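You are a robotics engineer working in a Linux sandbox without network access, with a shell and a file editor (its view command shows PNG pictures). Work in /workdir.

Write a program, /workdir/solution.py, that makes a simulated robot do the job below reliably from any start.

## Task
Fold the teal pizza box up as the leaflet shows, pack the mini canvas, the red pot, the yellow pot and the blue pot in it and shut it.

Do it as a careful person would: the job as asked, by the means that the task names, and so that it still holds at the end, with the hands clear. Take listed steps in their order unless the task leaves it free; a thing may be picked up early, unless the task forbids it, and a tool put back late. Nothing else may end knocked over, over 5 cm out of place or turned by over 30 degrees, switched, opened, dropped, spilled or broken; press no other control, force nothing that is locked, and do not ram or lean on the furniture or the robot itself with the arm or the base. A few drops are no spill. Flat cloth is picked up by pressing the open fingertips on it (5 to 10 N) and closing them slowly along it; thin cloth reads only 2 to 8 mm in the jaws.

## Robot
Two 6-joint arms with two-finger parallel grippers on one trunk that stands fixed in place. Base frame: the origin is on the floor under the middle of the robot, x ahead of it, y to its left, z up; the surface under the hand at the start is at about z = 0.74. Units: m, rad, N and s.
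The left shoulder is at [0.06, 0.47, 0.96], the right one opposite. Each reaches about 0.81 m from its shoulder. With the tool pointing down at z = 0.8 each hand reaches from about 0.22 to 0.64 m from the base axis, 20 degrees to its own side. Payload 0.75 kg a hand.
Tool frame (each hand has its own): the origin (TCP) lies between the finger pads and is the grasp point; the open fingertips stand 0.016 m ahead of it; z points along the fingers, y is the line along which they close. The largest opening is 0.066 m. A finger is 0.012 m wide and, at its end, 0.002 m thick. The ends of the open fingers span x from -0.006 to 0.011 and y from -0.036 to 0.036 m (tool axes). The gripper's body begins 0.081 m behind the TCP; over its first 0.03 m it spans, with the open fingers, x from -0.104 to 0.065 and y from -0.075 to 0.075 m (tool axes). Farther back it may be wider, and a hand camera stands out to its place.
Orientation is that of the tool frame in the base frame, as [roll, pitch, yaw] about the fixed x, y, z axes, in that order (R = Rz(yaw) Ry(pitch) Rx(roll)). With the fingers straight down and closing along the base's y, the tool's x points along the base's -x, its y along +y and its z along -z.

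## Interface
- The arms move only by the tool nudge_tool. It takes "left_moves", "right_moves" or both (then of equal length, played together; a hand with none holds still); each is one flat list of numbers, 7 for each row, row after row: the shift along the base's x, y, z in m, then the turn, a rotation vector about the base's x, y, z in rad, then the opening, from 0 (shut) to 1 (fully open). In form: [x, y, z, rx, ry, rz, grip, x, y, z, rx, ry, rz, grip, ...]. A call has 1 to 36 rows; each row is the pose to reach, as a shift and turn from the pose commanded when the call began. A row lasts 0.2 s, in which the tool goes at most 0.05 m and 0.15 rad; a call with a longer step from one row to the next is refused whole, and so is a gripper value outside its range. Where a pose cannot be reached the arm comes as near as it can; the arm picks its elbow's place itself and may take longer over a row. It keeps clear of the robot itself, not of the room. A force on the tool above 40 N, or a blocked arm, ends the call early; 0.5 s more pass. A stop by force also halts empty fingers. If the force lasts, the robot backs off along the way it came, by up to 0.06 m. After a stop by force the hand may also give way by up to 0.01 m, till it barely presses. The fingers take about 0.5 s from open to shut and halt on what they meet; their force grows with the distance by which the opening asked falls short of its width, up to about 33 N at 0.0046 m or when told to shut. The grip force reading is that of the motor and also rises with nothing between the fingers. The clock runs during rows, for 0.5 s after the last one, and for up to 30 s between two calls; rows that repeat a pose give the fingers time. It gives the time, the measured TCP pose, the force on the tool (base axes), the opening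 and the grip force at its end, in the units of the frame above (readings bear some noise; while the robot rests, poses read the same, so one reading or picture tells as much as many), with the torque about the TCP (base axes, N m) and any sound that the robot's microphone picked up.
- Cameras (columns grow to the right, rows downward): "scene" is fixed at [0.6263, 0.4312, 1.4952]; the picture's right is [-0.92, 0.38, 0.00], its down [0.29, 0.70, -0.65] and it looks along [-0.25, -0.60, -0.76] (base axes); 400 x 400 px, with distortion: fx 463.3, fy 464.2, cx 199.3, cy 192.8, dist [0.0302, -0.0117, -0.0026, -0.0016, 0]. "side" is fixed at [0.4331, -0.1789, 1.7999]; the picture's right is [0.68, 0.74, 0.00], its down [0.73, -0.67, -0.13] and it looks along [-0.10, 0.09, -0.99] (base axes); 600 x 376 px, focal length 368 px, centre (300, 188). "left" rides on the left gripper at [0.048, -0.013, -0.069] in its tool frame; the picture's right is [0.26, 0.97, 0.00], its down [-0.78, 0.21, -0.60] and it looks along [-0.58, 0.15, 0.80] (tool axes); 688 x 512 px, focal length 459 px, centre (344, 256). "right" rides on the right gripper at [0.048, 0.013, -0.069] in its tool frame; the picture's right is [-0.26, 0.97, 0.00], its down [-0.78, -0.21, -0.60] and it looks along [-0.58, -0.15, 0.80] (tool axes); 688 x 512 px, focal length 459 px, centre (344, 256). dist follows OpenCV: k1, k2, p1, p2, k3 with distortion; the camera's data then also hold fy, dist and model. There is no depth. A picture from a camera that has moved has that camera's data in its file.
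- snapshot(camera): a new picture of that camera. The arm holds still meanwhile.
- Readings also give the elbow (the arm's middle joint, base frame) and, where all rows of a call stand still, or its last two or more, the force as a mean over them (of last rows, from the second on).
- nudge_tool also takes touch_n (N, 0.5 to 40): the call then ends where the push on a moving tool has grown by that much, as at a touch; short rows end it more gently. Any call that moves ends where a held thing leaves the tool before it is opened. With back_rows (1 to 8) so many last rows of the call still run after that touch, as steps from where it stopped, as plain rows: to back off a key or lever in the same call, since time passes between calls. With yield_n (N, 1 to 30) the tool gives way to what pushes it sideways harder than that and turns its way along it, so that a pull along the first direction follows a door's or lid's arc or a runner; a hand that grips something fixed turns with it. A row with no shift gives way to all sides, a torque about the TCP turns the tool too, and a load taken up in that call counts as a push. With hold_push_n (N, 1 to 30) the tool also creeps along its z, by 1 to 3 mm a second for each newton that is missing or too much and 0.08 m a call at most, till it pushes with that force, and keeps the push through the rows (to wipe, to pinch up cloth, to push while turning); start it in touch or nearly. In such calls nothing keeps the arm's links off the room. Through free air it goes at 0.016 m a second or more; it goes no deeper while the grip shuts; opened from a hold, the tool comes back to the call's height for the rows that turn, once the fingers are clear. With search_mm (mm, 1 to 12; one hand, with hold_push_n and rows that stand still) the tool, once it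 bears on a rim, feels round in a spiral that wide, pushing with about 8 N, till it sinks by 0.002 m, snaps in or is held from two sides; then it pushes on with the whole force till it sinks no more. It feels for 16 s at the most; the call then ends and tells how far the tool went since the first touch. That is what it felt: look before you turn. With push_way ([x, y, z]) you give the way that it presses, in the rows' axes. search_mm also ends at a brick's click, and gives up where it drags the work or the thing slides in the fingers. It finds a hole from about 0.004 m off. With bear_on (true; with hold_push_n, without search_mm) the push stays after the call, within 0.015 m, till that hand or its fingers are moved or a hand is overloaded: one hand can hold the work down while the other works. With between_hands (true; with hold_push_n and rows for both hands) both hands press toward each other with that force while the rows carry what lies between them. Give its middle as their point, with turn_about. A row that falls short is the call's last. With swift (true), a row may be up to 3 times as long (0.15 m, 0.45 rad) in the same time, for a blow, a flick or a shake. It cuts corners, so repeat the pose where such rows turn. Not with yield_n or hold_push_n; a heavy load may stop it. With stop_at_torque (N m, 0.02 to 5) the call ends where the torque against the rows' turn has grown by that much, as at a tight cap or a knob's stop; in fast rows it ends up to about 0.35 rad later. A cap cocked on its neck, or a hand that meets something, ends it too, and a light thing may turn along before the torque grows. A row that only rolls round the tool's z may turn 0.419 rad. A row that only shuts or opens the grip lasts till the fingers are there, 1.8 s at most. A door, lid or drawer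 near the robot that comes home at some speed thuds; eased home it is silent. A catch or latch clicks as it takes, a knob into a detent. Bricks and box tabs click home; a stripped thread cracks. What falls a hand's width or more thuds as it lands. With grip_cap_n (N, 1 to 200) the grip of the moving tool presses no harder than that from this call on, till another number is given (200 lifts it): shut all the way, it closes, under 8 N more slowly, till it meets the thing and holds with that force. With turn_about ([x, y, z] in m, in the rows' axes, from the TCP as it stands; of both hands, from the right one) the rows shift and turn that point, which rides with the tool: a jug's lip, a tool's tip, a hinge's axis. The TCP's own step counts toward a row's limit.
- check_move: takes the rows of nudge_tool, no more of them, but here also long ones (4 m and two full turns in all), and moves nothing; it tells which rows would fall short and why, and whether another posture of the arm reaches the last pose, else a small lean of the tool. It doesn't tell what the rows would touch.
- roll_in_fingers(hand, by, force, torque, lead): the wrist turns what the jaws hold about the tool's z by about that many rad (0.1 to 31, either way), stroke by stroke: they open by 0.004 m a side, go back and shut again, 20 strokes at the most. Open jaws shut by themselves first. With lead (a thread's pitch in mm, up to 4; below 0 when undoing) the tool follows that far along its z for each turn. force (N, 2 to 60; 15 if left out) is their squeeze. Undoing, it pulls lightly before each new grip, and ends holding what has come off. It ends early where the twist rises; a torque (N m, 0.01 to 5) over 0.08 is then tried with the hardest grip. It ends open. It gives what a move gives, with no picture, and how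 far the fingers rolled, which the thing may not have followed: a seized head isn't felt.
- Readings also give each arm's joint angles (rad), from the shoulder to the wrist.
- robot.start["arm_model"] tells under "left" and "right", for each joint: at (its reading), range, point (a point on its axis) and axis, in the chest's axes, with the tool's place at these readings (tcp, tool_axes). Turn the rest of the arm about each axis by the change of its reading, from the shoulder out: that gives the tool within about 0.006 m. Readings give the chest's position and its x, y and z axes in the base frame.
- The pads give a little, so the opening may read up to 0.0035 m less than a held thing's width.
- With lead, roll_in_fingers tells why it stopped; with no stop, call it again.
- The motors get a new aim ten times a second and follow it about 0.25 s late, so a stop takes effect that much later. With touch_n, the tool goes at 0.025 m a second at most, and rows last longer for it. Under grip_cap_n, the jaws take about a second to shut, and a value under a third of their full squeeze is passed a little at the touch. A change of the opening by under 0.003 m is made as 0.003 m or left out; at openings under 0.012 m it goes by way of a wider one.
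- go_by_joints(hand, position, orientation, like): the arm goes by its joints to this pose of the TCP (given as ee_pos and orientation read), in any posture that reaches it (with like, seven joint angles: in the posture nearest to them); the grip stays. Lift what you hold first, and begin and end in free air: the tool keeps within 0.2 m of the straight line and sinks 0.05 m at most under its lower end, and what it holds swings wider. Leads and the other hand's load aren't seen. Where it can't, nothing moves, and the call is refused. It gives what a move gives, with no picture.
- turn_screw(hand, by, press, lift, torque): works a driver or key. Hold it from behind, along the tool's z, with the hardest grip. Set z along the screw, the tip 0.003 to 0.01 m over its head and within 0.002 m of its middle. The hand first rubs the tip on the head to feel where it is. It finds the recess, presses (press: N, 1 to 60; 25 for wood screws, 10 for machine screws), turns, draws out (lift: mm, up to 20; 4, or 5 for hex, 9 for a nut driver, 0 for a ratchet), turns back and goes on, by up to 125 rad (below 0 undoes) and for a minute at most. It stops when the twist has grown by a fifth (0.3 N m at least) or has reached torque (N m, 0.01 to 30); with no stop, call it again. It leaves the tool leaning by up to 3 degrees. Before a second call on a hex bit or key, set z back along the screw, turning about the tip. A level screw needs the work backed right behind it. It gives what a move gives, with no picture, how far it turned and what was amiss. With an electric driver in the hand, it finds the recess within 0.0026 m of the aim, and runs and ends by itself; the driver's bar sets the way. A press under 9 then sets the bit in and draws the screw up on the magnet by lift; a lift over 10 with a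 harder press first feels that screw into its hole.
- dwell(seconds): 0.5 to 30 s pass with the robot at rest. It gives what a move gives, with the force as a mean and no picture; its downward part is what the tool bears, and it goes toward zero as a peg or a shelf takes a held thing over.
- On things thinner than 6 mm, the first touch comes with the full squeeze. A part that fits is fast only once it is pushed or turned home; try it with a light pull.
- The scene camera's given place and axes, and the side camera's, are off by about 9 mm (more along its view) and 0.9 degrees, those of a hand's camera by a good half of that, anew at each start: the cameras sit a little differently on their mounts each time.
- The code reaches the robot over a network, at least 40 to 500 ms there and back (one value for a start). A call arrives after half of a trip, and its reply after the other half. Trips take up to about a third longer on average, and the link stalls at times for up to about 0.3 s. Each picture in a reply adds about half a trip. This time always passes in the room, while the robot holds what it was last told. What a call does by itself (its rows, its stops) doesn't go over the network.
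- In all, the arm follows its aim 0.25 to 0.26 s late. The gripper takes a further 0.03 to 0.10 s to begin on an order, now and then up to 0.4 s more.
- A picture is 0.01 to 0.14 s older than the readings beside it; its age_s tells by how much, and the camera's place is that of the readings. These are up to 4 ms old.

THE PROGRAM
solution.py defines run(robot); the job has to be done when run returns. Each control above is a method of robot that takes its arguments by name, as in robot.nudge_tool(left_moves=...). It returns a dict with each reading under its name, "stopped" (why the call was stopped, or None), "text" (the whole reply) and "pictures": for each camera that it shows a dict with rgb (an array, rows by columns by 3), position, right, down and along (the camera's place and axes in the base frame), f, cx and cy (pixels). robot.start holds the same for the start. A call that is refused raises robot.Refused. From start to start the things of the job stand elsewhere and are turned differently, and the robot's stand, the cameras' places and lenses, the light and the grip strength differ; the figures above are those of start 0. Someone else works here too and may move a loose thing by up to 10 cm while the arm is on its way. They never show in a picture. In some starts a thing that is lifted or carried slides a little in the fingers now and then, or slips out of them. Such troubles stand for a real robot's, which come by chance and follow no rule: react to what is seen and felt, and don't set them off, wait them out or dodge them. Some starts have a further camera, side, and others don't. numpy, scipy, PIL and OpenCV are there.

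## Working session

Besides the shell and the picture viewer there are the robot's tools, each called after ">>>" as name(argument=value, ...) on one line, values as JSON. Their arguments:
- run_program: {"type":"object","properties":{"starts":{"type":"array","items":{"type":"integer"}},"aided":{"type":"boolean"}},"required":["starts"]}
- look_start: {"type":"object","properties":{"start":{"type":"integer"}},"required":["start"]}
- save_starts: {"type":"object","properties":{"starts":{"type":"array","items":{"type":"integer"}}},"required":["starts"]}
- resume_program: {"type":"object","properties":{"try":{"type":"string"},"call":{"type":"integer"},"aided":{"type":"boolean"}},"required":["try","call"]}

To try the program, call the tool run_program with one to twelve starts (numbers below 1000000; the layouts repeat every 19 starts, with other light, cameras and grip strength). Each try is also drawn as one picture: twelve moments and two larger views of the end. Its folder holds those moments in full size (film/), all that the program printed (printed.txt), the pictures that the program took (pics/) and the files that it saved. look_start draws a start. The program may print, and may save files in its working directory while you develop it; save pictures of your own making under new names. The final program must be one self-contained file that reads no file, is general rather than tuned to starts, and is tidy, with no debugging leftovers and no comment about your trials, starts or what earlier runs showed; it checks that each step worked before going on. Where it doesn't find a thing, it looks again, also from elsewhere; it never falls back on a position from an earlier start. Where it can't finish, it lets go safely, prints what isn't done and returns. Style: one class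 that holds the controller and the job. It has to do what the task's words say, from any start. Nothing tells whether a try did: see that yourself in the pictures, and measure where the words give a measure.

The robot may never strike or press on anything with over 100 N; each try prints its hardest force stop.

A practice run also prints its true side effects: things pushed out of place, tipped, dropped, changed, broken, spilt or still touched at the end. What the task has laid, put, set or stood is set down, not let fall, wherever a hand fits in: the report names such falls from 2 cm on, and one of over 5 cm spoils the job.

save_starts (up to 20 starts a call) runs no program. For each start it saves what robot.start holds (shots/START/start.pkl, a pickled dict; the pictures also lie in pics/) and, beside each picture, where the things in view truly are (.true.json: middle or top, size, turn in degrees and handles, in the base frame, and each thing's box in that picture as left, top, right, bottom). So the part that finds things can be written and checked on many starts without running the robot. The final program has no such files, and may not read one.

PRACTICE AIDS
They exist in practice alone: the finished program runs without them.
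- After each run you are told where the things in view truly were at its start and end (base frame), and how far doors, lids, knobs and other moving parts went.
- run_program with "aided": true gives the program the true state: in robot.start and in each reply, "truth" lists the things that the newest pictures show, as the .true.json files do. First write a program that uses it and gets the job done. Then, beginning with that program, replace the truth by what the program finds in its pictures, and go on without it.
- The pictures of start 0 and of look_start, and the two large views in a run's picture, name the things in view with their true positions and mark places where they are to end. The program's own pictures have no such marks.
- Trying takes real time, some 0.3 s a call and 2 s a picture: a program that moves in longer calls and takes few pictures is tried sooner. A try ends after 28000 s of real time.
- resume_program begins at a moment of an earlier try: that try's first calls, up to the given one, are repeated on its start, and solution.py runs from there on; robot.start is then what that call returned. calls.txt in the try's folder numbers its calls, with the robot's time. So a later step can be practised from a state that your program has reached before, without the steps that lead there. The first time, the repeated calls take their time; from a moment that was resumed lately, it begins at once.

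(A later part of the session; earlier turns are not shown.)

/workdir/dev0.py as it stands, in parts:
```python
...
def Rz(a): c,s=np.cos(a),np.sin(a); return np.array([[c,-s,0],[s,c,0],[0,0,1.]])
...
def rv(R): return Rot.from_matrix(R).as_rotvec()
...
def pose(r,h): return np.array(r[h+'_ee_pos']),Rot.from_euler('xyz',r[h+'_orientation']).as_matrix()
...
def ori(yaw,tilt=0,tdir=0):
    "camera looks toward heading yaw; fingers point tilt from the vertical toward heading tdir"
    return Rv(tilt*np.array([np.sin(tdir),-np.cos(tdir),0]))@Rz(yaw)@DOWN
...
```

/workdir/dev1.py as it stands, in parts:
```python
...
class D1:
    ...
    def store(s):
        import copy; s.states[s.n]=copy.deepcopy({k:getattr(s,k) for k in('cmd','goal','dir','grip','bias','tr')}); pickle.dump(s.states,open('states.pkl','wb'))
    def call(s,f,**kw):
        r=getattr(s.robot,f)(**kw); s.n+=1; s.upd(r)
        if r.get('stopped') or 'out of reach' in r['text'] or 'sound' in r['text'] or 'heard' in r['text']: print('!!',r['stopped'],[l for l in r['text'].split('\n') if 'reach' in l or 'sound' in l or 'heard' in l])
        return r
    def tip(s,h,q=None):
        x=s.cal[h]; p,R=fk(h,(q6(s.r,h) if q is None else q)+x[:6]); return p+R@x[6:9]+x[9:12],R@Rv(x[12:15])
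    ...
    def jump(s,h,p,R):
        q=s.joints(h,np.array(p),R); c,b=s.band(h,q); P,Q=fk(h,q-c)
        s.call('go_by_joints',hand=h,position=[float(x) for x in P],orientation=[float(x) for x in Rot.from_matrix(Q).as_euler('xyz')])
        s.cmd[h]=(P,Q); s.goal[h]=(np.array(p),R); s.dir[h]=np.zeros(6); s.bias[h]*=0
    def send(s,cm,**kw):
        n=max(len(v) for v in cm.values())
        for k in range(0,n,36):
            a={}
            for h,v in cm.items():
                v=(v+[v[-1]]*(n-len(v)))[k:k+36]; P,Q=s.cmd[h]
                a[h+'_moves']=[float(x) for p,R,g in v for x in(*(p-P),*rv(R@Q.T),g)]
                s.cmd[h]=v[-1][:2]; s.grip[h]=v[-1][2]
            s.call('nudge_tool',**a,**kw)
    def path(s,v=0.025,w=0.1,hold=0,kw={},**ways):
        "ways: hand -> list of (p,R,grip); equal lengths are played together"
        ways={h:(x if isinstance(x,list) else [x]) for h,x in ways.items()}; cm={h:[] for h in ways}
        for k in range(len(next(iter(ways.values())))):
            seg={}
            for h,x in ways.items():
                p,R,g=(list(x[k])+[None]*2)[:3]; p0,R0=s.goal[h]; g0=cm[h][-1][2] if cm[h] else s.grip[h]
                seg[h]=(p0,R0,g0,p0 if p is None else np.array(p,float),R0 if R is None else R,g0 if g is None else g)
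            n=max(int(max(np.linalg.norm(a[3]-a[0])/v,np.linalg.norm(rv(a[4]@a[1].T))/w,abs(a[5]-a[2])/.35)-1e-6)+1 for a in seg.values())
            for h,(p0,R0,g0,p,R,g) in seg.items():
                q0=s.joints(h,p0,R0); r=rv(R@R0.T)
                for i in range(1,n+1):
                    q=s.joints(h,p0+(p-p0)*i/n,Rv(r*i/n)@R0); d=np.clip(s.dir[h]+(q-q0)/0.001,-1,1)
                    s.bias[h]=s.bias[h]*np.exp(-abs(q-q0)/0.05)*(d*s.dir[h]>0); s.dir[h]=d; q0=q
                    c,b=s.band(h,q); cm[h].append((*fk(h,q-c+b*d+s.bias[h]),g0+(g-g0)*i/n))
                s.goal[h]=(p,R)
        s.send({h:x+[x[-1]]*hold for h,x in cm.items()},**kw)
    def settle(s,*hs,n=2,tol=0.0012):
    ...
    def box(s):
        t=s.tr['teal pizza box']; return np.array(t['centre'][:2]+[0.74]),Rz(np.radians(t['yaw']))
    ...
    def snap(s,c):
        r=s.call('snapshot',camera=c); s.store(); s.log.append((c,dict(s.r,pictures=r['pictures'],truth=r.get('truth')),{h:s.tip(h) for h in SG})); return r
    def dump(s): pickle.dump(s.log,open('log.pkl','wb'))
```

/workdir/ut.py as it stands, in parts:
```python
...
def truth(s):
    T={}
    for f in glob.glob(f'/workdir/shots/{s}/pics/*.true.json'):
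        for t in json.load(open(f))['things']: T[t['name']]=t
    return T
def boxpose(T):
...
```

>>> resume_program(try="008_start17", call=5, aided=true)

```text
start 17: the program ran to its end; ended at 11 s after 5 calls; force stops 1, the hardest at 40 N; side effects: none; picture: runs/014_start17/film.png
truly, at the start (base frame, m): teal pizza box middle [0.408, -0.032, 0.741], turned 177.0 degrees; mini canvas middle [0.551, 0.341, 0.749], turned -136.0 degrees; teal pizza box inside top [0.408, -0.034, 0.743], turned 177.0 degrees; red pot middle [0.433, 0.311, 0.75], turned -96.0 degrees; yellow pot middle [0.379, 0.222, 0.75], turned -60.0 degrees; blue pot middle [0.285, 0.218, 0.75], turned -122.0 degrees; teal pizza box right side middle [0.296, -0.026, 0.741], turned to 0.0 degrees (shut 90.0, open 0.0); teal pizza box right back ear middle [0.289, -0.142, 0.741], turned to 0.0 degrees (shut 90.0, open 0.0); teal pizza box right front ear middle [0.303, 0.091, 0.741], turned to -0.0 degrees (shut 90.0, open 0.0); teal pizza box back wall middle [0.401, -0.15, 0.741], turned to -0.0 degrees (shut 90.0, open 0.0); teal pizza box front wall middle [0.415, 0.085, 0.741], turned to -0.0 degrees (shut 90.0, open 0.0); teal pizza box wall top middle [0.416, 0.113, 0.741], turned to -0.0 degrees (shut 90.0, open 0.0); teal pizza box inner wall middle [0.418, 0.142, 0.741], turned to 0.0 degrees (shut 90.0, open 0.0); teal pizza box right lid wing middle [0.292, -0.259, 0.741], turned to 0.0 degrees (shut 90.0, open 0.0); teal pizza box left side middle [0.52, -0.039, 0.741], turned to 0.0 degrees (shut 90.0, open 0.0); teal pizza box lid middle [0.394, -0.261, 0.741], turned to 0.0 degrees (shut 90.0, open 0.0)
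truly, at the end (base frame, m): teal pizza box middle [0.41, -0.032, 0.741], turned 177.0 degrees; mini canvas middle [0.551, 0.341, 0.749], turned -136.0 degrees; teal pizza box inside top [0.41, -0.034, 0.743], turned 177.0 degrees; red pot middle [0.433, 0.311, 0.75], turned -96.0 degrees; yellow pot middle [0.379, 0.222, 0.75], turned -60.0 degrees; blue pot middle [0.285, 0.218, 0.75], turned -122.0 degrees; teal pizza box right side middle [0.298, -0.026, 0.742], turned to 1.0 degrees (shut 90.0, open 0.0); teal pizza box right back ear middle [0.291, -0.143, 0.742], turned to 0.1 degrees (shut 90.0, open 0.0); teal pizza box right front ear middle [0.304, 0.091, 0.742], turned to 0.0 degrees (shut 90.0, open 0.0); teal pizza box back wall middle [0.403, -0.149, 0.741], turned to 0.0 degrees (shut 90.0, open 0.0); teal pizza box front wall middle [0.416, 0.085, 0.742], turned to 0.0 degrees (shut 90.0, open 0.0); teal pizza box wall top middle [0.418, 0.114, 0.742], turned to -0.0 degrees (shut 90.0, open 0.0); teal pizza box right lid wing middle [0.295, -0.259, 0.742], turned to 0.0 degrees (shut 90.0, open 0.0); teal pizza box inner wall middle [0.419, 0.142, 0.742], turned to -0.0 degrees (shut 90.0, open 0.0); teal pizza box left side middle [0.522, -0.039, 0.741], turned to -0.0 degrees (shut 90.0, open 0.0); teal pizza box lid middle [0.397, -0.261, 0.741], turned to -0.0 degrees (shut 90.0, open 0.0)
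truly, parts that move: teal pizza box right side turns from 90 (shut) to 0 (open) degrees: 0 at the start, 0 to 1 on the way, 1 at the end; teal pizza box right back ear turns from 90 (shut) to 0 (open) degrees: 0 at the start, 0 to 0.1 on the way, 0.1 at the end; teal pizza box right front ear turns from 90 (shut) to 0 (open) degrees: -0 at the start, -0 to -0 on the way, 0 at the end; teal pizza box back wall turns from 90 (shut) to 0 (open) degrees: -0 at the start, -0 to -0 on the way, 0 at the end; teal pizza box front wall turns from 90 (shut) to 0 (open) degrees: -0 at the start, -0 to -0 on the way, 0 at the end; teal pizza box wall top turns from 90 (shut) to 0 (open) degrees: -0 at the start, -0 to -0 on the way, -0 at the end; teal pizza box inner wall turns from 90 (shut) to 0 (open) degrees: 0 at the start, 0 to 0 on the way, -0 at the end; teal pizza box right lid wing turns from 90 (shut) to 0 (open) degrees: 0 at the start, 0 to 0 on the way, 0 at the end
!! stopped in row 6 (right hand): the force on the tool passed its limit at 40 N (the readings are from after the stop); the commanded pose is now the measured one []
6 press in [76.5  4.5] out [142.2   1.6] o65.8 F0.1 ang 0.1 [ 0.409 -0.032] [-0.3, 0.3, 1.0]
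7 cap in [83.9  4.6] out [136.9   2.4] o53.1 F1.4 ang 0.7 [ 0.41  -0.032] [-1.6, -0.2, 1.5]
8 r0 in [87.4  5.2] out [140.2   5. ] o52.8 F0.0 ang 1.0 [ 0.41  -0.032] [-6.1, -10.5, 2.1]
9 open in [81.  29.2] out [146.8  29.3] o65.8 F0.1 ang 1.0 [ 0.41  -0.032] [3.7, 7.4, -4.6]
```

```bash
cd /workdir && cat > solution.py <<'EOF'
import sys; sys.path.insert(0,'/workdir')
from dev1 import *
def run(robot):
    d=D1(robot,(8,5)); bp=ut.boxpose(ut.truth(17)); c=np.r_[bp[:2],0.74]; B=Rz(bp[2]); a=bp[2]
    W=lambda *p: c+B@np.array(p)/1000
    rad=np.radians
    def P(x,z,roll,o,g=None):
        R=ori(a-rad(90),rad(roll),a); out=np.sign(R[:,1]@B[:,0])*R[:,1]*o/2000
        return (W(x,20,z)+out,R,(o if g is None else g)/66)
    def sh(t):
        d.store(); p,R=d.tip('right'); o=d.r['right_opening']; out=np.sign(R[:,1]@B[:,0])*R[:,1]*o/2
        cc,_=d.box()
        print(d.n,t,'in',(B.T@(p-out-cc)*1000)[::2].round(1),'out',(B.T@(p+out-cc)*1000)[::2].round(1),'o%.1f F%.1f'%(o*1000,d.r['right_finger_force']),'ang',d.tr['right side']['now'],cc[:2],d.r.get('right_wrist_force'))
    for roll,cap,z in ((-2.2,12,-10),(-1.2,12,-10),(-2.2,16,-12),(-3,8,-10)):
        d.path(right=P(77,10,roll,66)); d.settle('right')
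        d.path(right=P(77,z,roll,66),v=0.005); sh('press')
        d.path(right=P(80,z,roll,58,52),kw=dict(grip_cap_n=cap),hold=6); sh('cap')
        for r in (0,2,5,8,11,14,17,20,24,28,32,36,40):
            d.path(right=P(80,z,r,58,52 if r<10 else 46),w=0.05); sh(f'r{r}')
            if d.r['right_finger_force']<2: break
        d.path(right=P(80,6,r,58,52)); d.path(right=P(80,16,r,58,66),kw=dict(grip_cap_n=200)); sh('open')
        if d.tr['right side']['now']>6: break
        c,B=d.box(); a=np.arctan2(B[1,0],B[0,0])
    d.snap('right')
    d.dump()
EOF
```

```text
(no output)
```

>>> resume_program(try="008_start17", call=5, aided=true)

```text
start 17: the program ran to its end; ended at 27 s after 21 calls; force stops 0; side effects: none; picture: runs/015_start17/film.png
truly, at the start (base frame, m): teal pizza box middle [0.408, -0.032, 0.741], turned 177.0 degrees; mini canvas middle [0.551, 0.341, 0.749], turned -136.0 degrees; teal pizza box inside top [0.408, -0.034, 0.743], turned 177.0 degrees; red pot middle [0.433, 0.311, 0.75], turned -96.0 degrees; yellow pot middle [0.379, 0.222, 0.75], turned -60.0 degrees; blue pot middle [0.285, 0.218, 0.75], turned -122.0 degrees; teal pizza box right side middle [0.296, -0.026, 0.741], turned to 0.0 degrees (shut 90.0, open 0.0); teal pizza box right back ear middle [0.289, -0.142, 0.741], turned to 0.0 degrees (shut 90.0, open 0.0); teal pizza box right front ear middle [0.303, 0.091, 0.741], turned to -0.0 degrees (shut 90.0, open 0.0); teal pizza box back wall middle [0.401, -0.15, 0.741], turned to -0.0 degrees (shut 90.0, open 0.0); teal pizza box front wall middle [0.415, 0.085, 0.741], turned to -0.0 degrees (shut 90.0, open 0.0); teal pizza box wall top middle [0.416, 0.113, 0.741], turned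 to -0.0 degrees (shut 90.0, open 0.0); teal pizza box inner wall middle [0.418, 0.142, 0.741], turned to 0.0 degrees (shut 90.0, open 0.0); teal pizza box right lid wing middle [0.292, -0.259, 0.741], turned to 0.0 degrees (shut 90.0, open 0.0); teal pizza box left side middle [0.52, -0.039, 0.741], turned to 0.0 degrees (shut 90.0, open 0.0); teal pizza box lid middle [0.394, -0.261, 0.741], turned to 0.0 degrees (shut 90.0, open 0.0)
truly, at the end (base frame, m): teal pizza box middle [0.413, -0.028, 0.741], turned 176.0 degrees; mini canvas middle [0.551, 0.341, 0.749], turned -136.0 degrees; teal pizza box inside top [0.413, -0.03, 0.743], turned 176.0 degrees; red pot middle [0.433, 0.311, 0.75], turned -96.0 degrees; yellow pot middle [0.379, 0.222, 0.75], turned -60.0 degrees; blue pot middle [0.285, 0.218, 0.75], turned -122.0 degrees; teal pizza box right side middle [0.302, -0.021, 0.749], turned to 16.1 degrees (shut 90.0, open 0.0); teal pizza box right back ear middle [0.295, -0.137, 0.749], turned to 0.1 degrees (shut 90.0, open 0.0); teal pizza box right front ear middle [0.31, 0.096, 0.749], turned to -0.0 degrees (shut 90.0, open 0.0); teal pizza box back wall middle [0.405, -0.145, 0.742], turned to 0.1 degrees (shut 90.0, open 0.0); teal pizza box front wall middle [0.42, 0.089, 0.742], turned to 0.2 degrees (shut 90.0, open 0.0); teal pizza box right lid wing middle [0.296, -0.254, 0.742], turned to 0.0 degrees (shut 90.0, open 0.0); teal pizza box left side middle [0.525, -0.035, 0.742], turned to 0.0 degrees (shut 90.0, open 0.0); teal pizza box inner wall middle [0.424, 0.146, 0.742], turned to -0.0 degrees (shut 90.0, open 0.0); teal pizza box lid middle [0.398, -0.257, 0.742], turned to -0.1 degrees (shut 90.0, open 0.0); teal pizza box left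 back ear middle [0.517, -0.152, 0.742], turned to 0.1 degrees (shut 90.0, open 0.0)
truly, parts that move: teal pizza box right side turns from 90 (shut) to 0 (open) degrees: 0 at the start, 0 to 42.4 on the way, 16.1 at the end; teal pizza box right back ear turns from 90 (shut) to 0 (open) degrees: 0 at the start, 0 to 0.1 on the way, 0.1 at the end; teal pizza box right front ear turns from 90 (shut) to 0 (open) degrees: -0 at the start, -0 to -0 on the way, -0 at the end; teal pizza box back wall turns from 90 (shut) to 0 (open) degrees: -0 at the start, -0 to 0.1 on the way, 0.1 at the end; teal pizza box front wall turns from 90 (shut) to 0 (open) degrees: -0 at the start, -0 to 0.2 on the way, 0.2 at the end; teal pizza box wall top turns from 90 (shut) to 0 (open) degrees: -0 at the start, -0 to -0 on the way, -0 at the end; teal pizza box inner wall turns from 90 (shut) to 0 (open) degrees: 0 at the start, 0 to 0 on the way, -0 at the end; teal pizza box right lid wing turns from 90 (shut) to 0 (open) degrees: 0 at the start, 0 to 0 on the way, 0 at the end
9 press in [77.2  4.9] out [142.8   2.1] o65.6 F0.1 ang 0.1 [ 0.41 -0.03] [-9.1, -15.2, 22.2]
10 cap in [76.7  5.2] out [136.1   2.3] o59.4 F11.3 ang 0.1 [ 0.409 -0.029] [-6.4, -9.9, 19.8]
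11 r0 in [77.5  4.7] out [136.9   3.8] o59.4 F11.2 ang 2.4 [ 0.41  -0.028] [-8.6, -12.3, 18.5]
12 r2 in [77.7  4.7] out [136.9   5.7] o59.2 F10.5 ang 4.6 [ 0.41  -0.028] [-9.6, -13.9, 18.4]
13 r5 in [77.3  5.1] out [136.1   9.3] o59.0 F10.4 ang 8.3 [ 0.41  -0.028] [-8.1, -11.9, 16.6]
14 r8 in [77.2  4.4] out [135.7  11.7] o58.9 F9.8 ang 11.8 [ 0.41  -0.028] [-8.3, -12.4, 17.3]
15 r11 in [76.9  5.3] out [134.6  15.8] o58.6 F11.8 ang 15.5 [ 0.41  -0.028] [-8.4, -11.4, 17.6]
16 r14 in [76.5  5. ] out [133.2  18.1] o58.2 F10.8 ang 18.8 [ 0.41  -0.028] [-7.9, -11.8, 16.4]
17 r17 in [80.3  5.5] out [132.7  21. ] o54.7 F8.5 ang 21.8 [ 0.41  -0.027] [-5.1, -6.3, 14.6]
18 r20 in [86.   5.3] out [132.3  21.7] o49.1 F6.7 ang 22.6 [ 0.41  -0.027] [-8.1, -10.3, 13.8]
19 r24 in [87.   4.7] out [131.4  24. ] o48.5 F10.0 ang 26.3 [ 0.41  -0.027] [-8.5, -9.6, 12.3]
20 r28 in [85.7  4.7] out [128.5  27.2] o48.3 F9.8 ang 30.5 [ 0.41  -0.027] [-8.0, -10.0, 14.8]
21 r32 in [86.5  5.1] out [127.5  30.6] o48.3 F9.6 ang 34.6 [ 0.41  -0.027] [-9.1, -9.5, 13.9]
22 r36 in [85.6  5.4] out [124.7  33.6] o48.2 F9.8 ang 38.5 [ 0.41  -0.027] [-8.8, -10.5, 13.5]
23 r40 in [86.1  5.1] out [123.2  35.9] o48.2 F9.2 ang 42.4 [ 0.41  -0.027] [-11.1, -8.9, 12.9]
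25 open in [82.1 13.2] out [132.4  55.8] o65.9 F0.0 ang 16.1 [ 0.413 -0.028] [12.4, 13.7, -6.0]
```

```bash
cd /workdir && head -5 runs/015_start17/printed.txt | cut -c1-200; tail -3 runs/015_start17/calls.txt
```

```text
9 press in [77.2  4.9] out [142.8   2.1] o65.6 F0.1 ang 0.1 [ 0.41 -0.03] [-9.1, -15.2, 22.2]
10 cap in [76.7  5.2] out [136.1   2.3] o59.4 F11.3 ang 0.1 [ 0.409 -0.029] [-6.4, -9.9, 19.8]
11 r0 in [77.5  4.7] out [136.9   3.8] o59.4 F11.2 ang 2.4 [ 0.41  -0.028] [-8.6, -12.3, 18.5]
12 r2 in [77.7  4.7] out [136.9   5.7] o59.2 F10.5 ang 4.6 [ 0.41  -0.028] [-9.6, -13.9, 18.4]
13 r5 in [77.3  5.1] out [136.1   9.3] o59.0 F10.4 ang 8.3 [ 0.41  -0.028] [-8.1, -11.9, 16.6]
24 25.8 s nudge_tool
25 26.6 s nudge_tool
26 26.6 s snapshot
```

```bash
cd /workdir && cat > solution.py <<'EOF'
import sys; sys.path.insert(0,'/workdir')
from dev1 import *
def run(robot):
    d=D1(robot,(15,25)); c,B=d.box(); a=np.arctan2(B[1,0],B[0,0])
    W=lambda *p: c+B@np.array(p)/1000
    rad=np.radians
    def O(x,z,roll,o,g=None):
        R=ori(a-rad(90),rad(roll),a); out=np.sign(R[:,1]@B[:,0])*R[:,1]*o/2000
        return (W(x,20,z)-out,R,(o if g is None else g)/66)
    def sh(t):
        d.store(); p,R=d.tip('right'); o=d.r['right_opening']; out=np.sign(R[:,1]@B[:,0])*R[:,1]*o/2
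        cc,_=d.box(); T=d.tr['teal pizza box']
        print(d.n,t,'in',(B.T@(p-out-cc)*1000)[::2].round(1),'out',(B.T@(p+out-cc)*1000)[::2].round(1),'o%.1f F%.1f'%(o*1000,d.r['right_finger_force']),'ang',d.tr['right side']['now'],T['centre'],T['tilt'],d.r.get('right_wrist_force'))
    def E(th,roll,s,o,g=None):
        e=np.array([86.5,1.4])+51.3*np.array([np.cos(rad(th)),np.sin(rad(th))])+1.4*np.array([np.sin(rad(th)),-np.cos(rad(th))])
        t=e+s*np.array([np.sin(rad(roll)),-np.cos(rad(roll))])
        return O(*t,roll,o,g)
    d.path(right=O(146,20,-20,50)); d.path(right=O(143,2,-20,50)); d.settle('right'); sh('pre')
    d.path(right=E(16,-20,13,30)); sh('touch'); d.snap('right')
    for o in (24,20,16,12,8,4):
        th=max(16,70-np.degrees(np.arctan2(o-3,13)))
        d.path(right=E(th,-20,14,o)); sh(f'o{o} {th:.0f}')
    d.path(right=E(70,-20,14,3,0),hold=2); sh('shut'); d.snap('right')
    for th in (90,):
        d.path(right=[E(t,t-90,14,3,0) for t in np.linspace(70,th,4)[1:]]); sh(f'th{th}')
    d.path(right=E(90,0,14,3,66)); sh('rel')
    d.path(right=O(150,25,0,66)); sh('rel'); d.call('dwell',seconds=10); sh('dwell')
    d.snap('right')
    d.dump()
EOF
```

```text
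(no output)
```

>>> resume_program(try="015_start17", call=25, aided=true)

```text
start 17: the program ran to its end; ended at 55 s after 18 calls; force stops 0; side effects: none; picture: runs/016_start17/film.png
truly, at the start (base frame, m): teal pizza box middle [0.408, -0.032, 0.741], turned 177.0 degrees; mini canvas middle [0.551, 0.341, 0.749], turned -136.0 degrees; teal pizza box inside top [0.408, -0.034, 0.743], turned 177.0 degrees; red pot middle [0.433, 0.311, 0.75], turned -96.0 degrees; yellow pot middle [0.379, 0.222, 0.75], turned -60.0 degrees; blue pot middle [0.285, 0.218, 0.75], turned -122.0 degrees; teal pizza box right side middle [0.296, -0.026, 0.741], turned to 0.0 degrees (shut 90.0, open 0.0); teal pizza box right back ear middle [0.289, -0.142, 0.741], turned to 0.0 degrees (shut 90.0, open 0.0); teal pizza box right front ear middle [0.303, 0.091, 0.741], turned to -0.0 degrees (shut 90.0, open 0.0); teal pizza box back wall middle [0.401, -0.15, 0.741], turned to -0.0 degrees (shut 90.0, open 0.0); teal pizza box front wall middle [0.415, 0.085, 0.741], turned to -0.0 degrees (shut 90.0, open 0.0); teal pizza box wall top middle [0.416, 0.113, 0.741], turned to -0.0 degrees (shut 90.0, open 0.0); teal pizza box inner wall middle [0.418, 0.142, 0.741], turned to 0.0 degrees (shut 90.0, open 0.0); teal pizza box right lid wing middle [0.292, -0.259, 0.741], turned to 0.0 degrees (shut 90.0, open 0.0); teal pizza box left side middle [0.52, -0.039, 0.741], turned to 0.0 degrees (shut 90.0, open 0.0); teal pizza box lid middle [0.394, -0.261, 0.741], turned to 0.0 degrees (shut 90.0, open 0.0)
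truly, at the end (base frame, m): teal pizza box middle [0.44, -0.029, 0.741], turned 176.0 degrees; mini canvas middle [0.551, 0.341, 0.749], turned -136.0 degrees; teal pizza box inside top [0.44, -0.03, 0.743], turned 176.0 degrees; red pot middle [0.433, 0.311, 0.75], turned -96.0 degrees; yellow pot middle [0.379, 0.222, 0.75], turned -60.0 degrees; blue pot middle [0.285, 0.218, 0.75], turned -122.0 degrees; teal pizza box right side middle [0.331, -0.022, 0.752], turned to 23.8 degrees (shut 90.0, open 0.0); teal pizza box right back ear middle [0.323, -0.138, 0.752], turned to 0.0 degrees (shut 90.0, open 0.0); teal pizza box right front ear middle [0.338, 0.096, 0.752], turned to -0.1 degrees (shut 90.0, open 0.0); teal pizza box back wall middle [0.433, -0.146, 0.741], turned to 0.0 degrees (shut 90.0, open 0.0); teal pizza box front wall middle [0.448, 0.089, 0.742], turned to 0.0 degrees (shut 90.0, open 0.0); teal pizza box right lid wing middle [0.324, -0.254, 0.742], turned to 0.0 degrees (shut 90.0, open 0.0); teal pizza box wall top middle [0.449, 0.117, 0.742], turned to -0.0 degrees (shut 90.0, open 0.0); teal pizza box inner wall middle [0.451, 0.146, 0.742], turned to 0.0 degrees (shut 90.0, open 0.0); teal pizza box lid middle [0.426, -0.257, 0.741], turned to -0.0 degrees (shut 90.0, open 0.0); teal pizza box left side middle [0.552, -0.036, 0.742], turned to 1.1 degrees (shut 90.0, open 0.0)
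truly, parts that move: teal pizza box right side turns from 90 (shut) to 0 (open) degrees: 0 at the start, 0 to 65.1 on the way, 23.8 at the end; teal pizza box right back ear turns from 90 (shut) to 0 (open) degrees: 0 at the start, 0 to 0.1 on the way, 0 at the end; teal pizza box right front ear turns from 90 (shut) to 0 (open) degrees: -0 at the start, -0.1 to -0 on the way, -0.1 at the end; teal pizza box back wall turns from 90 (shut) to 0 (open) degrees: -0 at the start, -0 to 0.1 on the way, 0 at the end; teal pizza box front wall turns from 90 (shut) to 0 (open) degrees: -0 at the start, -0 to 0.2 on the way, 0 at the end; teal pizza box wall top turns from 90 (shut) to 0 (open) degrees: -0 at the start, -0 to -0 on the way, -0 at the end; teal pizza box inner wall turns from 90 (shut) to 0 (open) degrees: 0 at the start, 0 to 0 on the way, 0 at the end; teal pizza box right lid wing turns from 90 (shut) to 0 (open) degrees: 0 at the start, 0 to 0 on the way, 0 at the end
28 pre in [96.7 19. ] out [143.6   2. ] o49.9 F0.0 ang 16.1 [0.413, -0.028, 0.741] 0 [-5.0, -10.5, 6.2]
29 touch in [102.4  13.3] out [130.7   2.8] o30.1 F0.1 ang 16.1 [0.413, -0.028, 0.741] 0 [-3.6, -9.6, 6.5]
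!! None ["right hand out of reach, approached as far as the arm can: row 1 (row 1: the arm would meet the robot's body; short by 0.003 m and 0.0 rad)"]
31 o24 16 in [108.4  10.2] out [130.7   1.8] o23.8 F0.0 ang 16.1 [0.416, -0.029, 0.741] 0 [1.6, 2.6, 6.1]
32 o20 17 in [109.4  11.7] out [129.1   4.4] o21.0 F8.2 ang 18.7 [0.415, -0.029, 0.741] 0 [2.3, 4.2, 0.2]
!! stopped in row 1 (right hand): the held thing left the tool; the commanded pose is now the measured one []
33 o16 25 in [111.6  16.9] out [126.8  11.3] o16.2 F2.7 ang 25.8 [0.414, -0.029, 0.741] 0 [1.4, 6.0, -0.7]
34 o12 35 in [112.1  19.8] out [124.5  15.4] o13.1 F6.0 ang 30.9 [0.416, -0.028, 0.742] 0 [-0.2, 2.5, -4.1]
!! stopped in row 1 (right hand): the held thing left the tool; the commanded pose is now the measured one []
35 o8 49 in [113.8  29.3] out [123.6  25.7] o10.4 F7.6 ang 33.4 [0.423, -0.028, 0.745] 2 [-0.2, -1.1, 0.5]
36 o4 66 in [111.3  31. ] out [117.7  28.6] o6.9 F18.8 ang 44.7 [0.425, -0.029, 0.742] 1 [-1.5, -3.5, -3.3]
37 shut in [111.3  32.5] out [117.6  30.2] o6.7 F18.1 ang 45.0 [0.427, -0.029, 0.743] 1 [-1.8, -3.2, -3.0]
39 th90 in [99.6 36.6] out [106.3  36.6] o6.7 F17.7 ang 65.1 [0.429, -0.028, 0.741] 0 [-7.2, -11.5, 8.3]
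40 rel in [86.3 33. ] out [152.  33.] o65.8 F0.0 ang 29.4 [0.446, -0.03, 0.742] 0 [-1.4, -1.4, 3.4]
41 rel in [112.3  16.3] out [178.1  16.4] o65.8 F0.1 ang 23.8 [0.441, -0.028, 0.741] 0 [7.2, 11.7, -4.0]
42 dwell in [112.1  17.1] out [177.9  17.1] o65.8 F0.0 ang 23.8 [0.44, -0.029, 0.741] 0 [3.6, 7.5, -3.1]
```

```bash
cd /workdir && python3 - <<'EOF'
import re
s=open('dev1.py').read()
old=s[s.index("    def send("):s.index("    def path(")]
new='''    def send(s,cm,**kw):
        import re
        n=max(len(v) for v in cm.values()); k=0; again=0
        cm={h:v+[v[-1]]*(n-len(v)) for h,v in cm.items()}
        while k<n:
            a={}
            for h,v in cm.items():
                v=v[k:k+36]; P,Q=s.cmd[h]
                m=int(max(np.linalg.norm(v[0][0]-P)/0.045,np.linalg.norm(rv(v[0][1]@Q.T))/0.14))
                assert m==0,('step',h,v[0][0]-P)
                a[h+'_moves']=[float(x) for p,R,g in v for x in(*(p-P),*rv(R@Q.T),g)]
                s.cmd[h]=v[-1][:2]; s.grip[h]=v[-1][2]
            r=s.call('nudge_tool',**a,**kw)
            if r['stopped']:
                for h in cm: s.cmd[h]=pose(r,h)
                if 'held thing' in r['stopped'] and again<8: again+=1; k+=int(re.search(r'row (\\d+)',r['stopped']).group(1))-1; continue
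                return
            k+=36
'''
open('dev1.py','w').write(s.replace(old,new))
EOF
cat > solution.py <<'EOF'
import sys; sys.path.insert(0,'/workdir')
from dev1 import *
def run(robot):
    d=D1(robot,(16,42)); c,B=d.box(); a=np.arctan2(B[1,0],B[0,0])
    W=lambda *p: c+B@np.array(p)/1000
    rad=np.radians
    def O(x,z,roll,o,g=None):
        R=ori(a-rad(90),rad(roll),a); out=np.sign(R[:,1]@B[:,0])*R[:,1]*o/2000
        return (W(x,20,z)-out,R,(o if g is None else g)/66)
    def sh(t):
        d.store(); p,R=d.tip('right'); o=d.r['right_opening']; out=np.sign(R[:,1]@B[:,0])*R[:,1]*o/2
        cc,_=d.box(); T=d.tr['teal pizza box']
        print(d.n,t,'in',(B.T@(p-out-cc)*1000)[::2].round(1),'out',(B.T@(p+out-cc)*1000)[::2].round(1),'o%.1f F%.1f'%(o*1000,d.r['right_finger_force']),'ang',d.tr['right side']['now'],T['centre'],T['tilt'])
    def E(th,roll,s,o,g=None):
        e=np.array([86.5,1.4])+51.3*np.array([np.cos(rad(th)),np.sin(rad(th))])+1.4*np.array([np.sin(rad(th)),-np.cos(rad(th))])
        t=e+s*np.array([np.sin(rad(roll)),-np.cos(rad(roll))])
        return O(*t,roll,o,g)
    d.jump('right',*O(150,30,-20,66)[:2])
    for top,lean in ((100,-35),(120,-30),(145,-25)):
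        c,B=d.box(); a=np.arctan2(B[1,0],B[0,0]); t0=d.tr['right side']['now']
        s=min(38,(51*np.sin(rad(t0))-3)/np.cos(rad(lean)))
        p=E(t0,lean,s,66); d.path(right=(p[0]+B@[0.02,0,0.05],p[1],1)); d.path(right=(p[0]+B@[0.02,0,0.0],p[1],1)); d.path(right=p); d.settle('right'); sh(f'pre s={s:.0f}')
        d.path(right=[E(max(t0,90+lean-np.degrees(np.arctan2(o-3,s))),lean,s+2,o) for o in (40,30,24,18,12,8,4)]+[E(90+lean,lean,s+2,3,0)],hold=2); sh('shut')
        d.path(right=[E(t,t-90,s+2,3,0) for t in np.linspace(90+lean,top,6)[1:]]); sh(f'th{top}'); d.snap('right')
        b=top*.4
        d.path(right=[E(t,max(t-90,-35),s+2,3,0) for t in np.linspace(top,b,6)[1:]]); sh(f'back')
        p=E(b,-35,s+2,3,50); d.path(right=p); d.path(right=(p[0]-p[1][:,2]*0.05,None,1)); sh('rel')
    d.snap('right')
    d.dump()
EOF
```

```text
(no output)
```

>>> resume_program(try="016_start17", call=42, aided=true)

```text
start 17: the program crashed; ended at 103 s after 30 calls; force stops 0; side effects: kit box right side is still touched; picture: runs/017_start17/film.png
truly, at the start (base frame, m): teal pizza box middle [0.408, -0.032, 0.741], turned 177.0 degrees; mini canvas middle [0.551, 0.341, 0.749], turned -136.0 degrees; teal pizza box inside top [0.408, -0.034, 0.743], turned 177.0 degrees; red pot middle [0.433, 0.311, 0.75], turned -96.0 degrees; yellow pot middle [0.379, 0.222, 0.75], turned -60.0 degrees; blue pot middle [0.285, 0.218, 0.75], turned -122.0 degrees; teal pizza box right side middle [0.296, -0.026, 0.741], turned to 0.0 degrees (shut 90.0, open 0.0); teal pizza box right back ear middle [0.289, -0.142, 0.741], turned to 0.0 degrees (shut 90.0, open 0.0); teal pizza box right front ear middle [0.303, 0.091, 0.741], turned to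 -0.0 degrees (shut 90.0, open 0.0); teal pizza box back wall middle [0.401, -0.15, 0.741], turned to -0.0 degrees (shut 90.0, open 0.0); teal pizza box front wall middle [0.415, 0.085, 0.741], turned to -0.0 degrees (shut 90.0, open 0.0); teal pizza box wall top middle [0.416, 0.113, 0.741], turned to -0.0 degrees (shut 90.0, open 0.0); teal pizza box inner wall middle [0.418, 0.142, 0.741], turned to 0.0 degrees (shut 90.0, open 0.0); teal pizza box right lid wing middle [0.292, -0.259, 0.741], turned to 0.0 degrees (shut 90.0, open 0.0); teal pizza box left side middle [0.52, -0.039, 0.741], turned to 0.0 degrees (shut 90.0, open 0.0); teal pizza box lid middle [0.394, -0.261, 0.741], turned to 0.0 degrees (shut 90.0, open 0.0)
truly, at the end (base frame, m): teal pizza box middle [0.454, -0.018, 0.745], turned 176.0 degrees; mini canvas middle [0.551, 0.341, 0.749], turned -136.0 degrees; teal pizza box inside top [0.454, -0.02, 0.746], turned 176.0 degrees; red pot middle [0.433, 0.311, 0.75], turned -96.0 degrees; yellow pot middle [0.379, 0.222, 0.75], turned -60.0 degrees; blue pot middle [0.285, 0.218, 0.75], turned -122.0 degrees; teal pizza box right side middle [0.357, -0.011, 0.77], turned to 62.6 degrees (shut 90.0, open 0.0); teal pizza box right back ear middle [0.348, -0.128, 0.769], turned to 0.0 degrees (shut 90.0, open 0.0); teal pizza box right front ear middle [0.366, 0.106, 0.77], turned to -0.1 degrees (shut 90.0, open 0.0); teal pizza box back wall middle [0.446, -0.135, 0.744], turned to 0.3 degrees (shut 90.0, open 0.0); teal pizza box front wall middle [0.463, 0.099, 0.746], turned to 0.3 degrees (shut 90.0, open 0.0); teal pizza box wall top middle [0.465, 0.128, 0.746], turned to 0.0 degrees (shut 90.0, open 0.0); teal pizza box left side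 middle [0.566, -0.026, 0.742], turned to 1.1 degrees (shut 90.0, open 0.0); teal pizza box inner wall middle [0.467, 0.156, 0.746], turned to 0.0 degrees (shut 90.0, open 0.0); teal pizza box right lid wing middle [0.335, -0.243, 0.746], turned to 0.2 degrees (shut 90.0, open 0.0); teal pizza box left back ear middle [0.557, -0.143, 0.742], turned to 0.9 degrees (shut 90.0, open 0.0)
truly, parts that move: teal pizza box right side turns from 90 (shut) to 0 (open) degrees: 0 at the start, 0 to 115.8 on the way, 62.6 at the end; teal pizza box right back ear turns from 90 (shut) to 0 (open) degrees: 0 at the start, 0 to 0.1 on the way, 0 at the end; teal pizza box right front ear turns from 90 (shut) to 0 (open) degrees: -0 at the start, -0.1 to -0 on the way, -0.1 at the end; teal pizza box back wall turns from 90 (shut) to 0 (open) degrees: -0 at the start, -0 to 0.8 on the way, 0.3 at the end; teal pizza box front wall turns from 90 (shut) to 0 (open) degrees: -0 at the start, -0 to 0.4 on the way, 0.3 at the end; teal pizza box wall top turns from 90 (shut) to 0 (open) degrees: -0 at the start, -0 to -0 on the way, 0 at the end; teal pizza box inner wall turns from 90 (shut) to 0 (open) degrees: 0 at the start, 0 to 0 on the way, 0 at the end; teal pizza box right lid wing turns from 90 (shut) to 0 (open) degrees: 0 at the start, 0 to 0.2 on the way, 0.2 at the end
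48 pre s=21 in [69. 40.] out [123.    2.4] o65.8 F0.1 ang 23.8 [0.441, -0.029, 0.741] 0
49 shut in [105.6  28.8] out [107.2  27.7] o1.9 F29.6 ang 52.6 [0.448, -0.03, 0.742] 0
50 th100 in [81.5 34.1] out [83.3 34.4] o1.9 F30.5 ang 97.1 [0.447, -0.029, 0.741] 0
52 back in [107.   28.5] out [108.6  27.4] o1.9 F29.8 ang 51.3 [0.445, -0.028, 0.741] 0
54 rel in [119.   72.9] out [173.1  35.3] o65.9 F0.1 ang 47.9 [0.445, -0.028, 0.741] 0
59 pre s=38 in [47.5 39.5] out [104.5   6.5] o65.9 F0.0 ang 46.4 [0.446, -0.028, 0.741] 0
!! stopped in row 8 (right hand): the held thing left the tool; the commanded pose is now the measured one []
61 shut in [93.  20.5] out [94.6 19.6] o1.9 F30.4 ang 57.9 [0.451, -0.024, 0.745] 2
62 th120 in [77.9 22.5] out [79.6 23.5] o1.9 F29.9 ang 115.8 [0.447, -0.022, 0.746] 2
64 back in [94.3 18.6] out [95.8 17.5] o1.9 F30.0 ang 53.6 [0.445, -0.021, 0.744] 1
66 rel in [98.8 78.5] out [152.3  40.2] o65.8 F0.1 ang 53.4 [0.446, -0.021, 0.742] 0
71 pre s=38 in [55.1 34.6] out [114.8   6.9] o65.8 F0.0 ang 45.7 [0.459, -0.02, 0.741] 0
72 shut in [92.6 22.4] out [94.6 21.5] o2.2 F10.7 ang 62.6 [0.454, -0.018, 0.745] 1
Traceback (most recent call last):
  File "solution.py", line 24, in run
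    d.path(right=[E(t,t-90,s+2,3,0) for t in np.linspace(90+lean,top,6)[1:]]); sh(f'th{top}'); d.snap('right')
    ~~~~~~^^^^^^^^^^^^^^^^^^^^^^^^^^^^^^^^^^^^^^^^^^^^^^^^^^^^^^^^^^^^^^^^^^^
  File "/workdir/dev1.py", line 68, in path
    q=s.joints(h,p0+(p-p0)*i/n,Rv(r*i/n)@R0); d=np.clip(s.dir[h]+(q-q0)/0.001,-1,1)
  File "/workdir/dev1.py", line 29, in joints
    q=q-x[:6]; assert (q>LO).all() and (q<HI).all(),('limit',h,p,q)
                      ^^^^^^^^^^^^^^^^^^^^^^^^^^^^^
AssertionError: ('limit', 'right', array([ 0.3646, -0.0354,  0.7507]), array([ 0.8082,  1.3228,  0.4026,  0.4293,  1.776 , -0.6581]))
```

```bash
cd /workdir && cat > solution.py <<'EOF'
import sys; sys.path.insert(0,'/workdir')
from dev1 import *
def run(robot):
    d=D1(robot,(17,66)); c,B=d.box(); a=np.arctan2(B[1,0],B[0,0])
    W=lambda *p: c+B@np.array(p)/1000
    rad=np.radians
    def sh(t):
        d.store(); p,R=d.tip('right'); cc,_=d.box(); T=d.tr['teal pizza box']
        print(d.n,t,(B.T@(p-cc)*1000).round(1),'ang',d.tr['right side']['now'],T['centre'],T['yaw'],T['tilt'],d.r.get('right_wrist_force'))
    RL=ori(a+rad(90),rad(30),a+rad(90)); RR=ori(a+rad(180),rad(30),a-rad(90))
    d.jump('right',W(150,30,80),RR); sh('away')
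    d.jump('left',W(-20,-60,50),RL); d.path(left=(W(-20,-60,10),)); d.settle('left'); d.path(left=(W(-20,-60,-8),),v=0.005); sh('hold')
    A=lambda t,r=40: (W(86.5+r*np.cos(rad(t))+5*np.sin(rad(t)),30,1.4+r*np.sin(rad(t))-5*np.cos(rad(t))),None,0)
    d.path(right=[(W(150,30,40),None,0),(W(150,30,15),),A(25)]); sh('pre')
    for top,wait in ((120,0),(140,0),(160,0),(180,0),(190,0),(190,20)):
        d.path(right=[A(t) for t in np.linspace(40,top,8)],v=0.015); sh(f'top{top}')
        if wait: d.call('dwell',seconds=wait); sh('held')
        if top==180: d.snap('scene')
        d.path(right=[A(t) for t in np.linspace(top,25,8)[1:]],v=0.015); sh('rest')
        if top in (120,190):
            for t in (5,25): d.call('dwell',seconds=t); sh('dwell')
    d.dump()
EOF
```

```text
(no output)
```

>>> resume_program(try="017_start17", call=66, aided=true)

```text
start 17: the program ran to its end; ended at 244 s after 27 calls; force stops 0; side effects: kit box is still touched; picture: runs/018_start17/film.png
truly, at the start (base frame, m): teal pizza box middle [0.408, -0.032, 0.741], turned 177.0 degrees; mini canvas middle [0.551, 0.341, 0.749], turned -136.0 degrees; teal pizza box inside top [0.408, -0.034, 0.743], turned 177.0 degrees; red pot middle [0.433, 0.311, 0.75], turned -96.0 degrees; yellow pot middle [0.379, 0.222, 0.75], turned -60.0 degrees; blue pot middle [0.285, 0.218, 0.75], turned -122.0 degrees; teal pizza box right side middle [0.296, -0.026, 0.741], turned to 0.0 degrees (shut 90.0, open 0.0); teal pizza box right back ear middle [0.289, -0.142, 0.741], turned to 0.0 degrees (shut 90.0, open 0.0); teal pizza box right front ear middle [0.303, 0.091, 0.741], turned to -0.0 degrees (shut 90.0, open 0.0); teal pizza box back wall middle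 [0.401, -0.15, 0.741], turned to -0.0 degrees (shut 90.0, open 0.0); teal pizza box front wall middle [0.415, 0.085, 0.741], turned to -0.0 degrees (shut 90.0, open 0.0); teal pizza box wall top middle [0.416, 0.113, 0.741], turned to -0.0 degrees (shut 90.0, open 0.0); teal pizza box inner wall middle [0.418, 0.142, 0.741], turned to 0.0 degrees (shut 90.0, open 0.0); teal pizza box right lid wing middle [0.292, -0.259, 0.741], turned to 0.0 degrees (shut 90.0, open 0.0); teal pizza box left side middle [0.52, -0.039, 0.741], turned to 0.0 degrees (shut 90.0, open 0.0); teal pizza box lid middle [0.394, -0.261, 0.741], turned to 0.0 degrees (shut 90.0, open 0.0)
truly, at the end (base frame, m): teal pizza box middle [0.478, -0.019, 0.741], turned -170.0 degrees; mini canvas middle [0.551, 0.341, 0.749], turned -136.0 degrees; teal pizza box inside top [0.479, -0.021, 0.743], turned -170.0 degrees; red pot middle [0.433, 0.311, 0.75], turned -96.0 degrees; yellow pot middle [0.379, 0.222, 0.75], turned -60.0 degrees; blue pot middle [0.285, 0.218, 0.75], turned -122.0 degrees; teal pizza box front wall middle [0.459, 0.097, 0.742], turned to 0.0 degrees (shut 90.0, open 0.0); teal pizza box right side middle [0.386, -0.035, 0.766], turned to 73.4 degrees (shut 90.0, open 0.0); teal pizza box wall top middle [0.454, 0.125, 0.742], turned to 0.0 degrees (shut 90.0, open 0.0); teal pizza box left side middle [0.589, 0.0, 0.742], turned to 0.9 degrees (shut 90.0, open 0.0); teal pizza box left front ear middle [0.569, 0.116, 0.742], turned to 0.1 degrees (shut 90.0, open 0.0); teal pizza box inner wall middle [0.449, 0.153, 0.742], turned to 0.0 degrees (shut 90.0, open 0.0); teal pizza box right front ear middle [0.366, 0.081, 0.766], turned to -1.0 degrees (shut 90.0, open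 0.0); teal pizza box right back ear middle [0.405, -0.15, 0.766], turned to -1.0 degrees (shut 90.0, open 0.0); teal pizza box back wall middle [0.498, -0.135, 0.741], turned to 0.0 degrees (shut 90.0, open 0.0); teal pizza box left back ear middle [0.609, -0.115, 0.742], turned to 0.8 degrees (shut 90.0, open 0.0)
truly, parts that move: teal pizza box right side turns from 90 (shut) to 0 (open) degrees: 0 at the start, 0 to 138.1 on the way, 73.4 at the end; teal pizza box right back ear turns from 90 (shut) to 0 (open) degrees: 0 at the start, -5.9 to 0 on the way, -1 at the end; teal pizza box right front ear turns from 90 (shut) to 0 (open) degrees: -0 at the start, -6 to -0 on the way, -1 at the end; teal pizza box back wall turns from 90 (shut) to 0 (open) degrees: -0 at the start, -0 to 0.8 on the way, 0 at the end; teal pizza box front wall turns from 90 (shut) to 0 (open) degrees: -0 at the start, -0 to 0.2 on the way, 0 at the end; teal pizza box wall top turns from 90 (shut) to 0 (open) degrees: -0 at the start, -0 to -0 on the way, 0 at the end; teal pizza box inner wall turns from 90 (shut) to 0 (open) degrees: 0 at the start, 0 to 0 on the way, 0 at the end; teal pizza box right lid wing turns from 90 (shut) to 0 (open) degrees: 0 at the start, 0 to 0.2 on the way, 0.2 at the end
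67 away [151.   28.4  76.2] ang 53.4 [0.446, -0.021, 0.742] 176.0 0 [6.0, 9.3, -5.3]
72 hold [153.9  23.2  77.4] ang 53.4 [0.448, -0.026, 0.741] 176.0 0 [4.1, 6.3, -4.5]
73 pre [137.7  23.   14.9] ang 57.7 [0.449, -0.026, 0.741] 176.0 0 [-11.2, -9.7, 8.9]
74 top120 [82.9 23.4 38.6] ang 109.1 [0.451, -0.027, 0.741] 177.0 0 [-10.2, -9.1, 3.5]
75 rest [144.1  21.   14.8] ang 31.7 [0.452, -0.027, 0.741] 177.0 0 [-3.9, -1.0, 9.3]
76 dwell [143.9  22.6  13.4] ang 29.9 [0.453, -0.027, 0.741] 177.0 0 [-6.1, -4.5, 5.3]
77 dwell [144.9  22.7  12. ] ang 28.1 [0.454, -0.027, 0.741] 177.0 0 [-4.0, -2.2, 5.5]
78 top140 [78.2 20.5 32.1] ang 117.9 [0.454, -0.027, 0.741] 177.0 0 [-11.4, -6.6, 6.2]
79 rest [142.2  21.3  14.4] ang 31.9 [0.454, -0.028, 0.741] 177.0 0 [-3.5, -0.1, 6.2]
80 top160 [73.3 13.9 24. ] ang 134.3 [0.455, -0.028, 0.741] 177.0 0 [-12.2, -5.1, 8.3]
81 rest [141.9  20.2  16.4] ang 40.2 [0.455, -0.028, 0.741] 177.0 0 [-0.9, -0.9, 6.5]
82 top180 [76.3 10.3 17.5] ang 137.9 [0.458, -0.027, 0.741] 179.0 0 [-14.2, -8.1, 16.3]
84 rest [136.4  24.5  15.2] ang 72.6 [0.458, -0.027, 0.741] 179.0 0 [2.1, 1.6, 3.9]
85 top190 [90.1 15.8  5.9] ang 119.5 [0.468, -0.023, 0.741] -176.0 0 [-16.2, -8.0, 11.6]
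86 rest [151.8  30.5  15.1] ang 73.4 [0.474, -0.022, 0.741] -173.0 0 [3.0, 1.7, 3.6]
87 dwell [151.4  31.6  14.1] ang 73.4 [0.473, -0.022, 0.741] -173.0 0 [1.1, 0.8, 2.2]
88 dwell [154.8  33.1  10.8] ang 73.4 [0.473, -0.022, 0.741] -173.0 0 [-0.2, 0.1, 1.7]
89 top190 [89.5 28.   1.8] ang 108.2 [0.476, -0.021, 0.741] -171.0 0 [-14.1, -11.6, 13.0]
90 held [89.5 29.5  1.3] ang 108.1 [0.479, -0.019, 0.741] -170.0 0 [-9.9, -6.5, 10.5]
91 rest [156.6  33.6  15.3] ang 73.4 [0.479, -0.019, 0.741] -170.0 0 [2.8, 2.2, 3.5]
92 dwell [157.8  35.1  13.3] ang 73.4 [0.479, -0.019, 0.741] -170.0 0 [0.9, -0.1, 2.4]
93 dwell [158.8  36.2  10.9] ang 73.4 [0.478, -0.019, 0.741] -170.0 0 [0.5, -1.3, 0.2]
```

```bash
cd /workdir && cat > solution.py <<'EOF'
import sys; sys.path.insert(0,'/workdir')
from dev1 import *
def run(robot):
    d=D1(robot,(18,73)); c,B=d.box(); a=np.arctan2(B[1,0],B[0,0])
    W=lambda *p: c+B@np.array(p)/1000
    rad=np.radians
    def sh(t):
        d.store(); p,R=d.tip('right'); cc,BB=d.box(); T=d.tr['teal pizza box']
        print(d.n,t,(BB.T@(p-cc)*1000).round(1),'ang',d.tr['right side']['now'],T['centre'],T['yaw'],T['tilt'],d.r.get('right_wrist_force'),(off*1000).round(0))
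    A=lambda t,r=42: W(86.5+r*np.cos(rad(t))+3*np.sin(rad(t)),23,1.4+r*np.sin(rad(t))-3*np.cos(rad(t)))
    off=np.zeros(3)
    for t in (50,70,90,105,120,130,140,150,160,170,175):
        c,B=d.box()
        d.path(right=(A(t)+off,),v=0.015); e=A(t)-d.tip('right')[0]; off=off+0.7*e; off*=min(1,0.04/np.linalg.norm(off)); sh(f't{t}')
    d.snap('scene'); d.snap('left')
    p=d.tip('right')[0]
    d.path(right=[(A(t)+off*(t-100)/75,) for t in (150,120,100)]+[(W(110,23,40),),(W(160,23,50),),(W(160,23,90),)],v=0.015); sh('rest')
    for t in (5,25): d.call('dwell',seconds=t); sh('dwell')
    d.dump()
EOF
```

```text
(no output)
```

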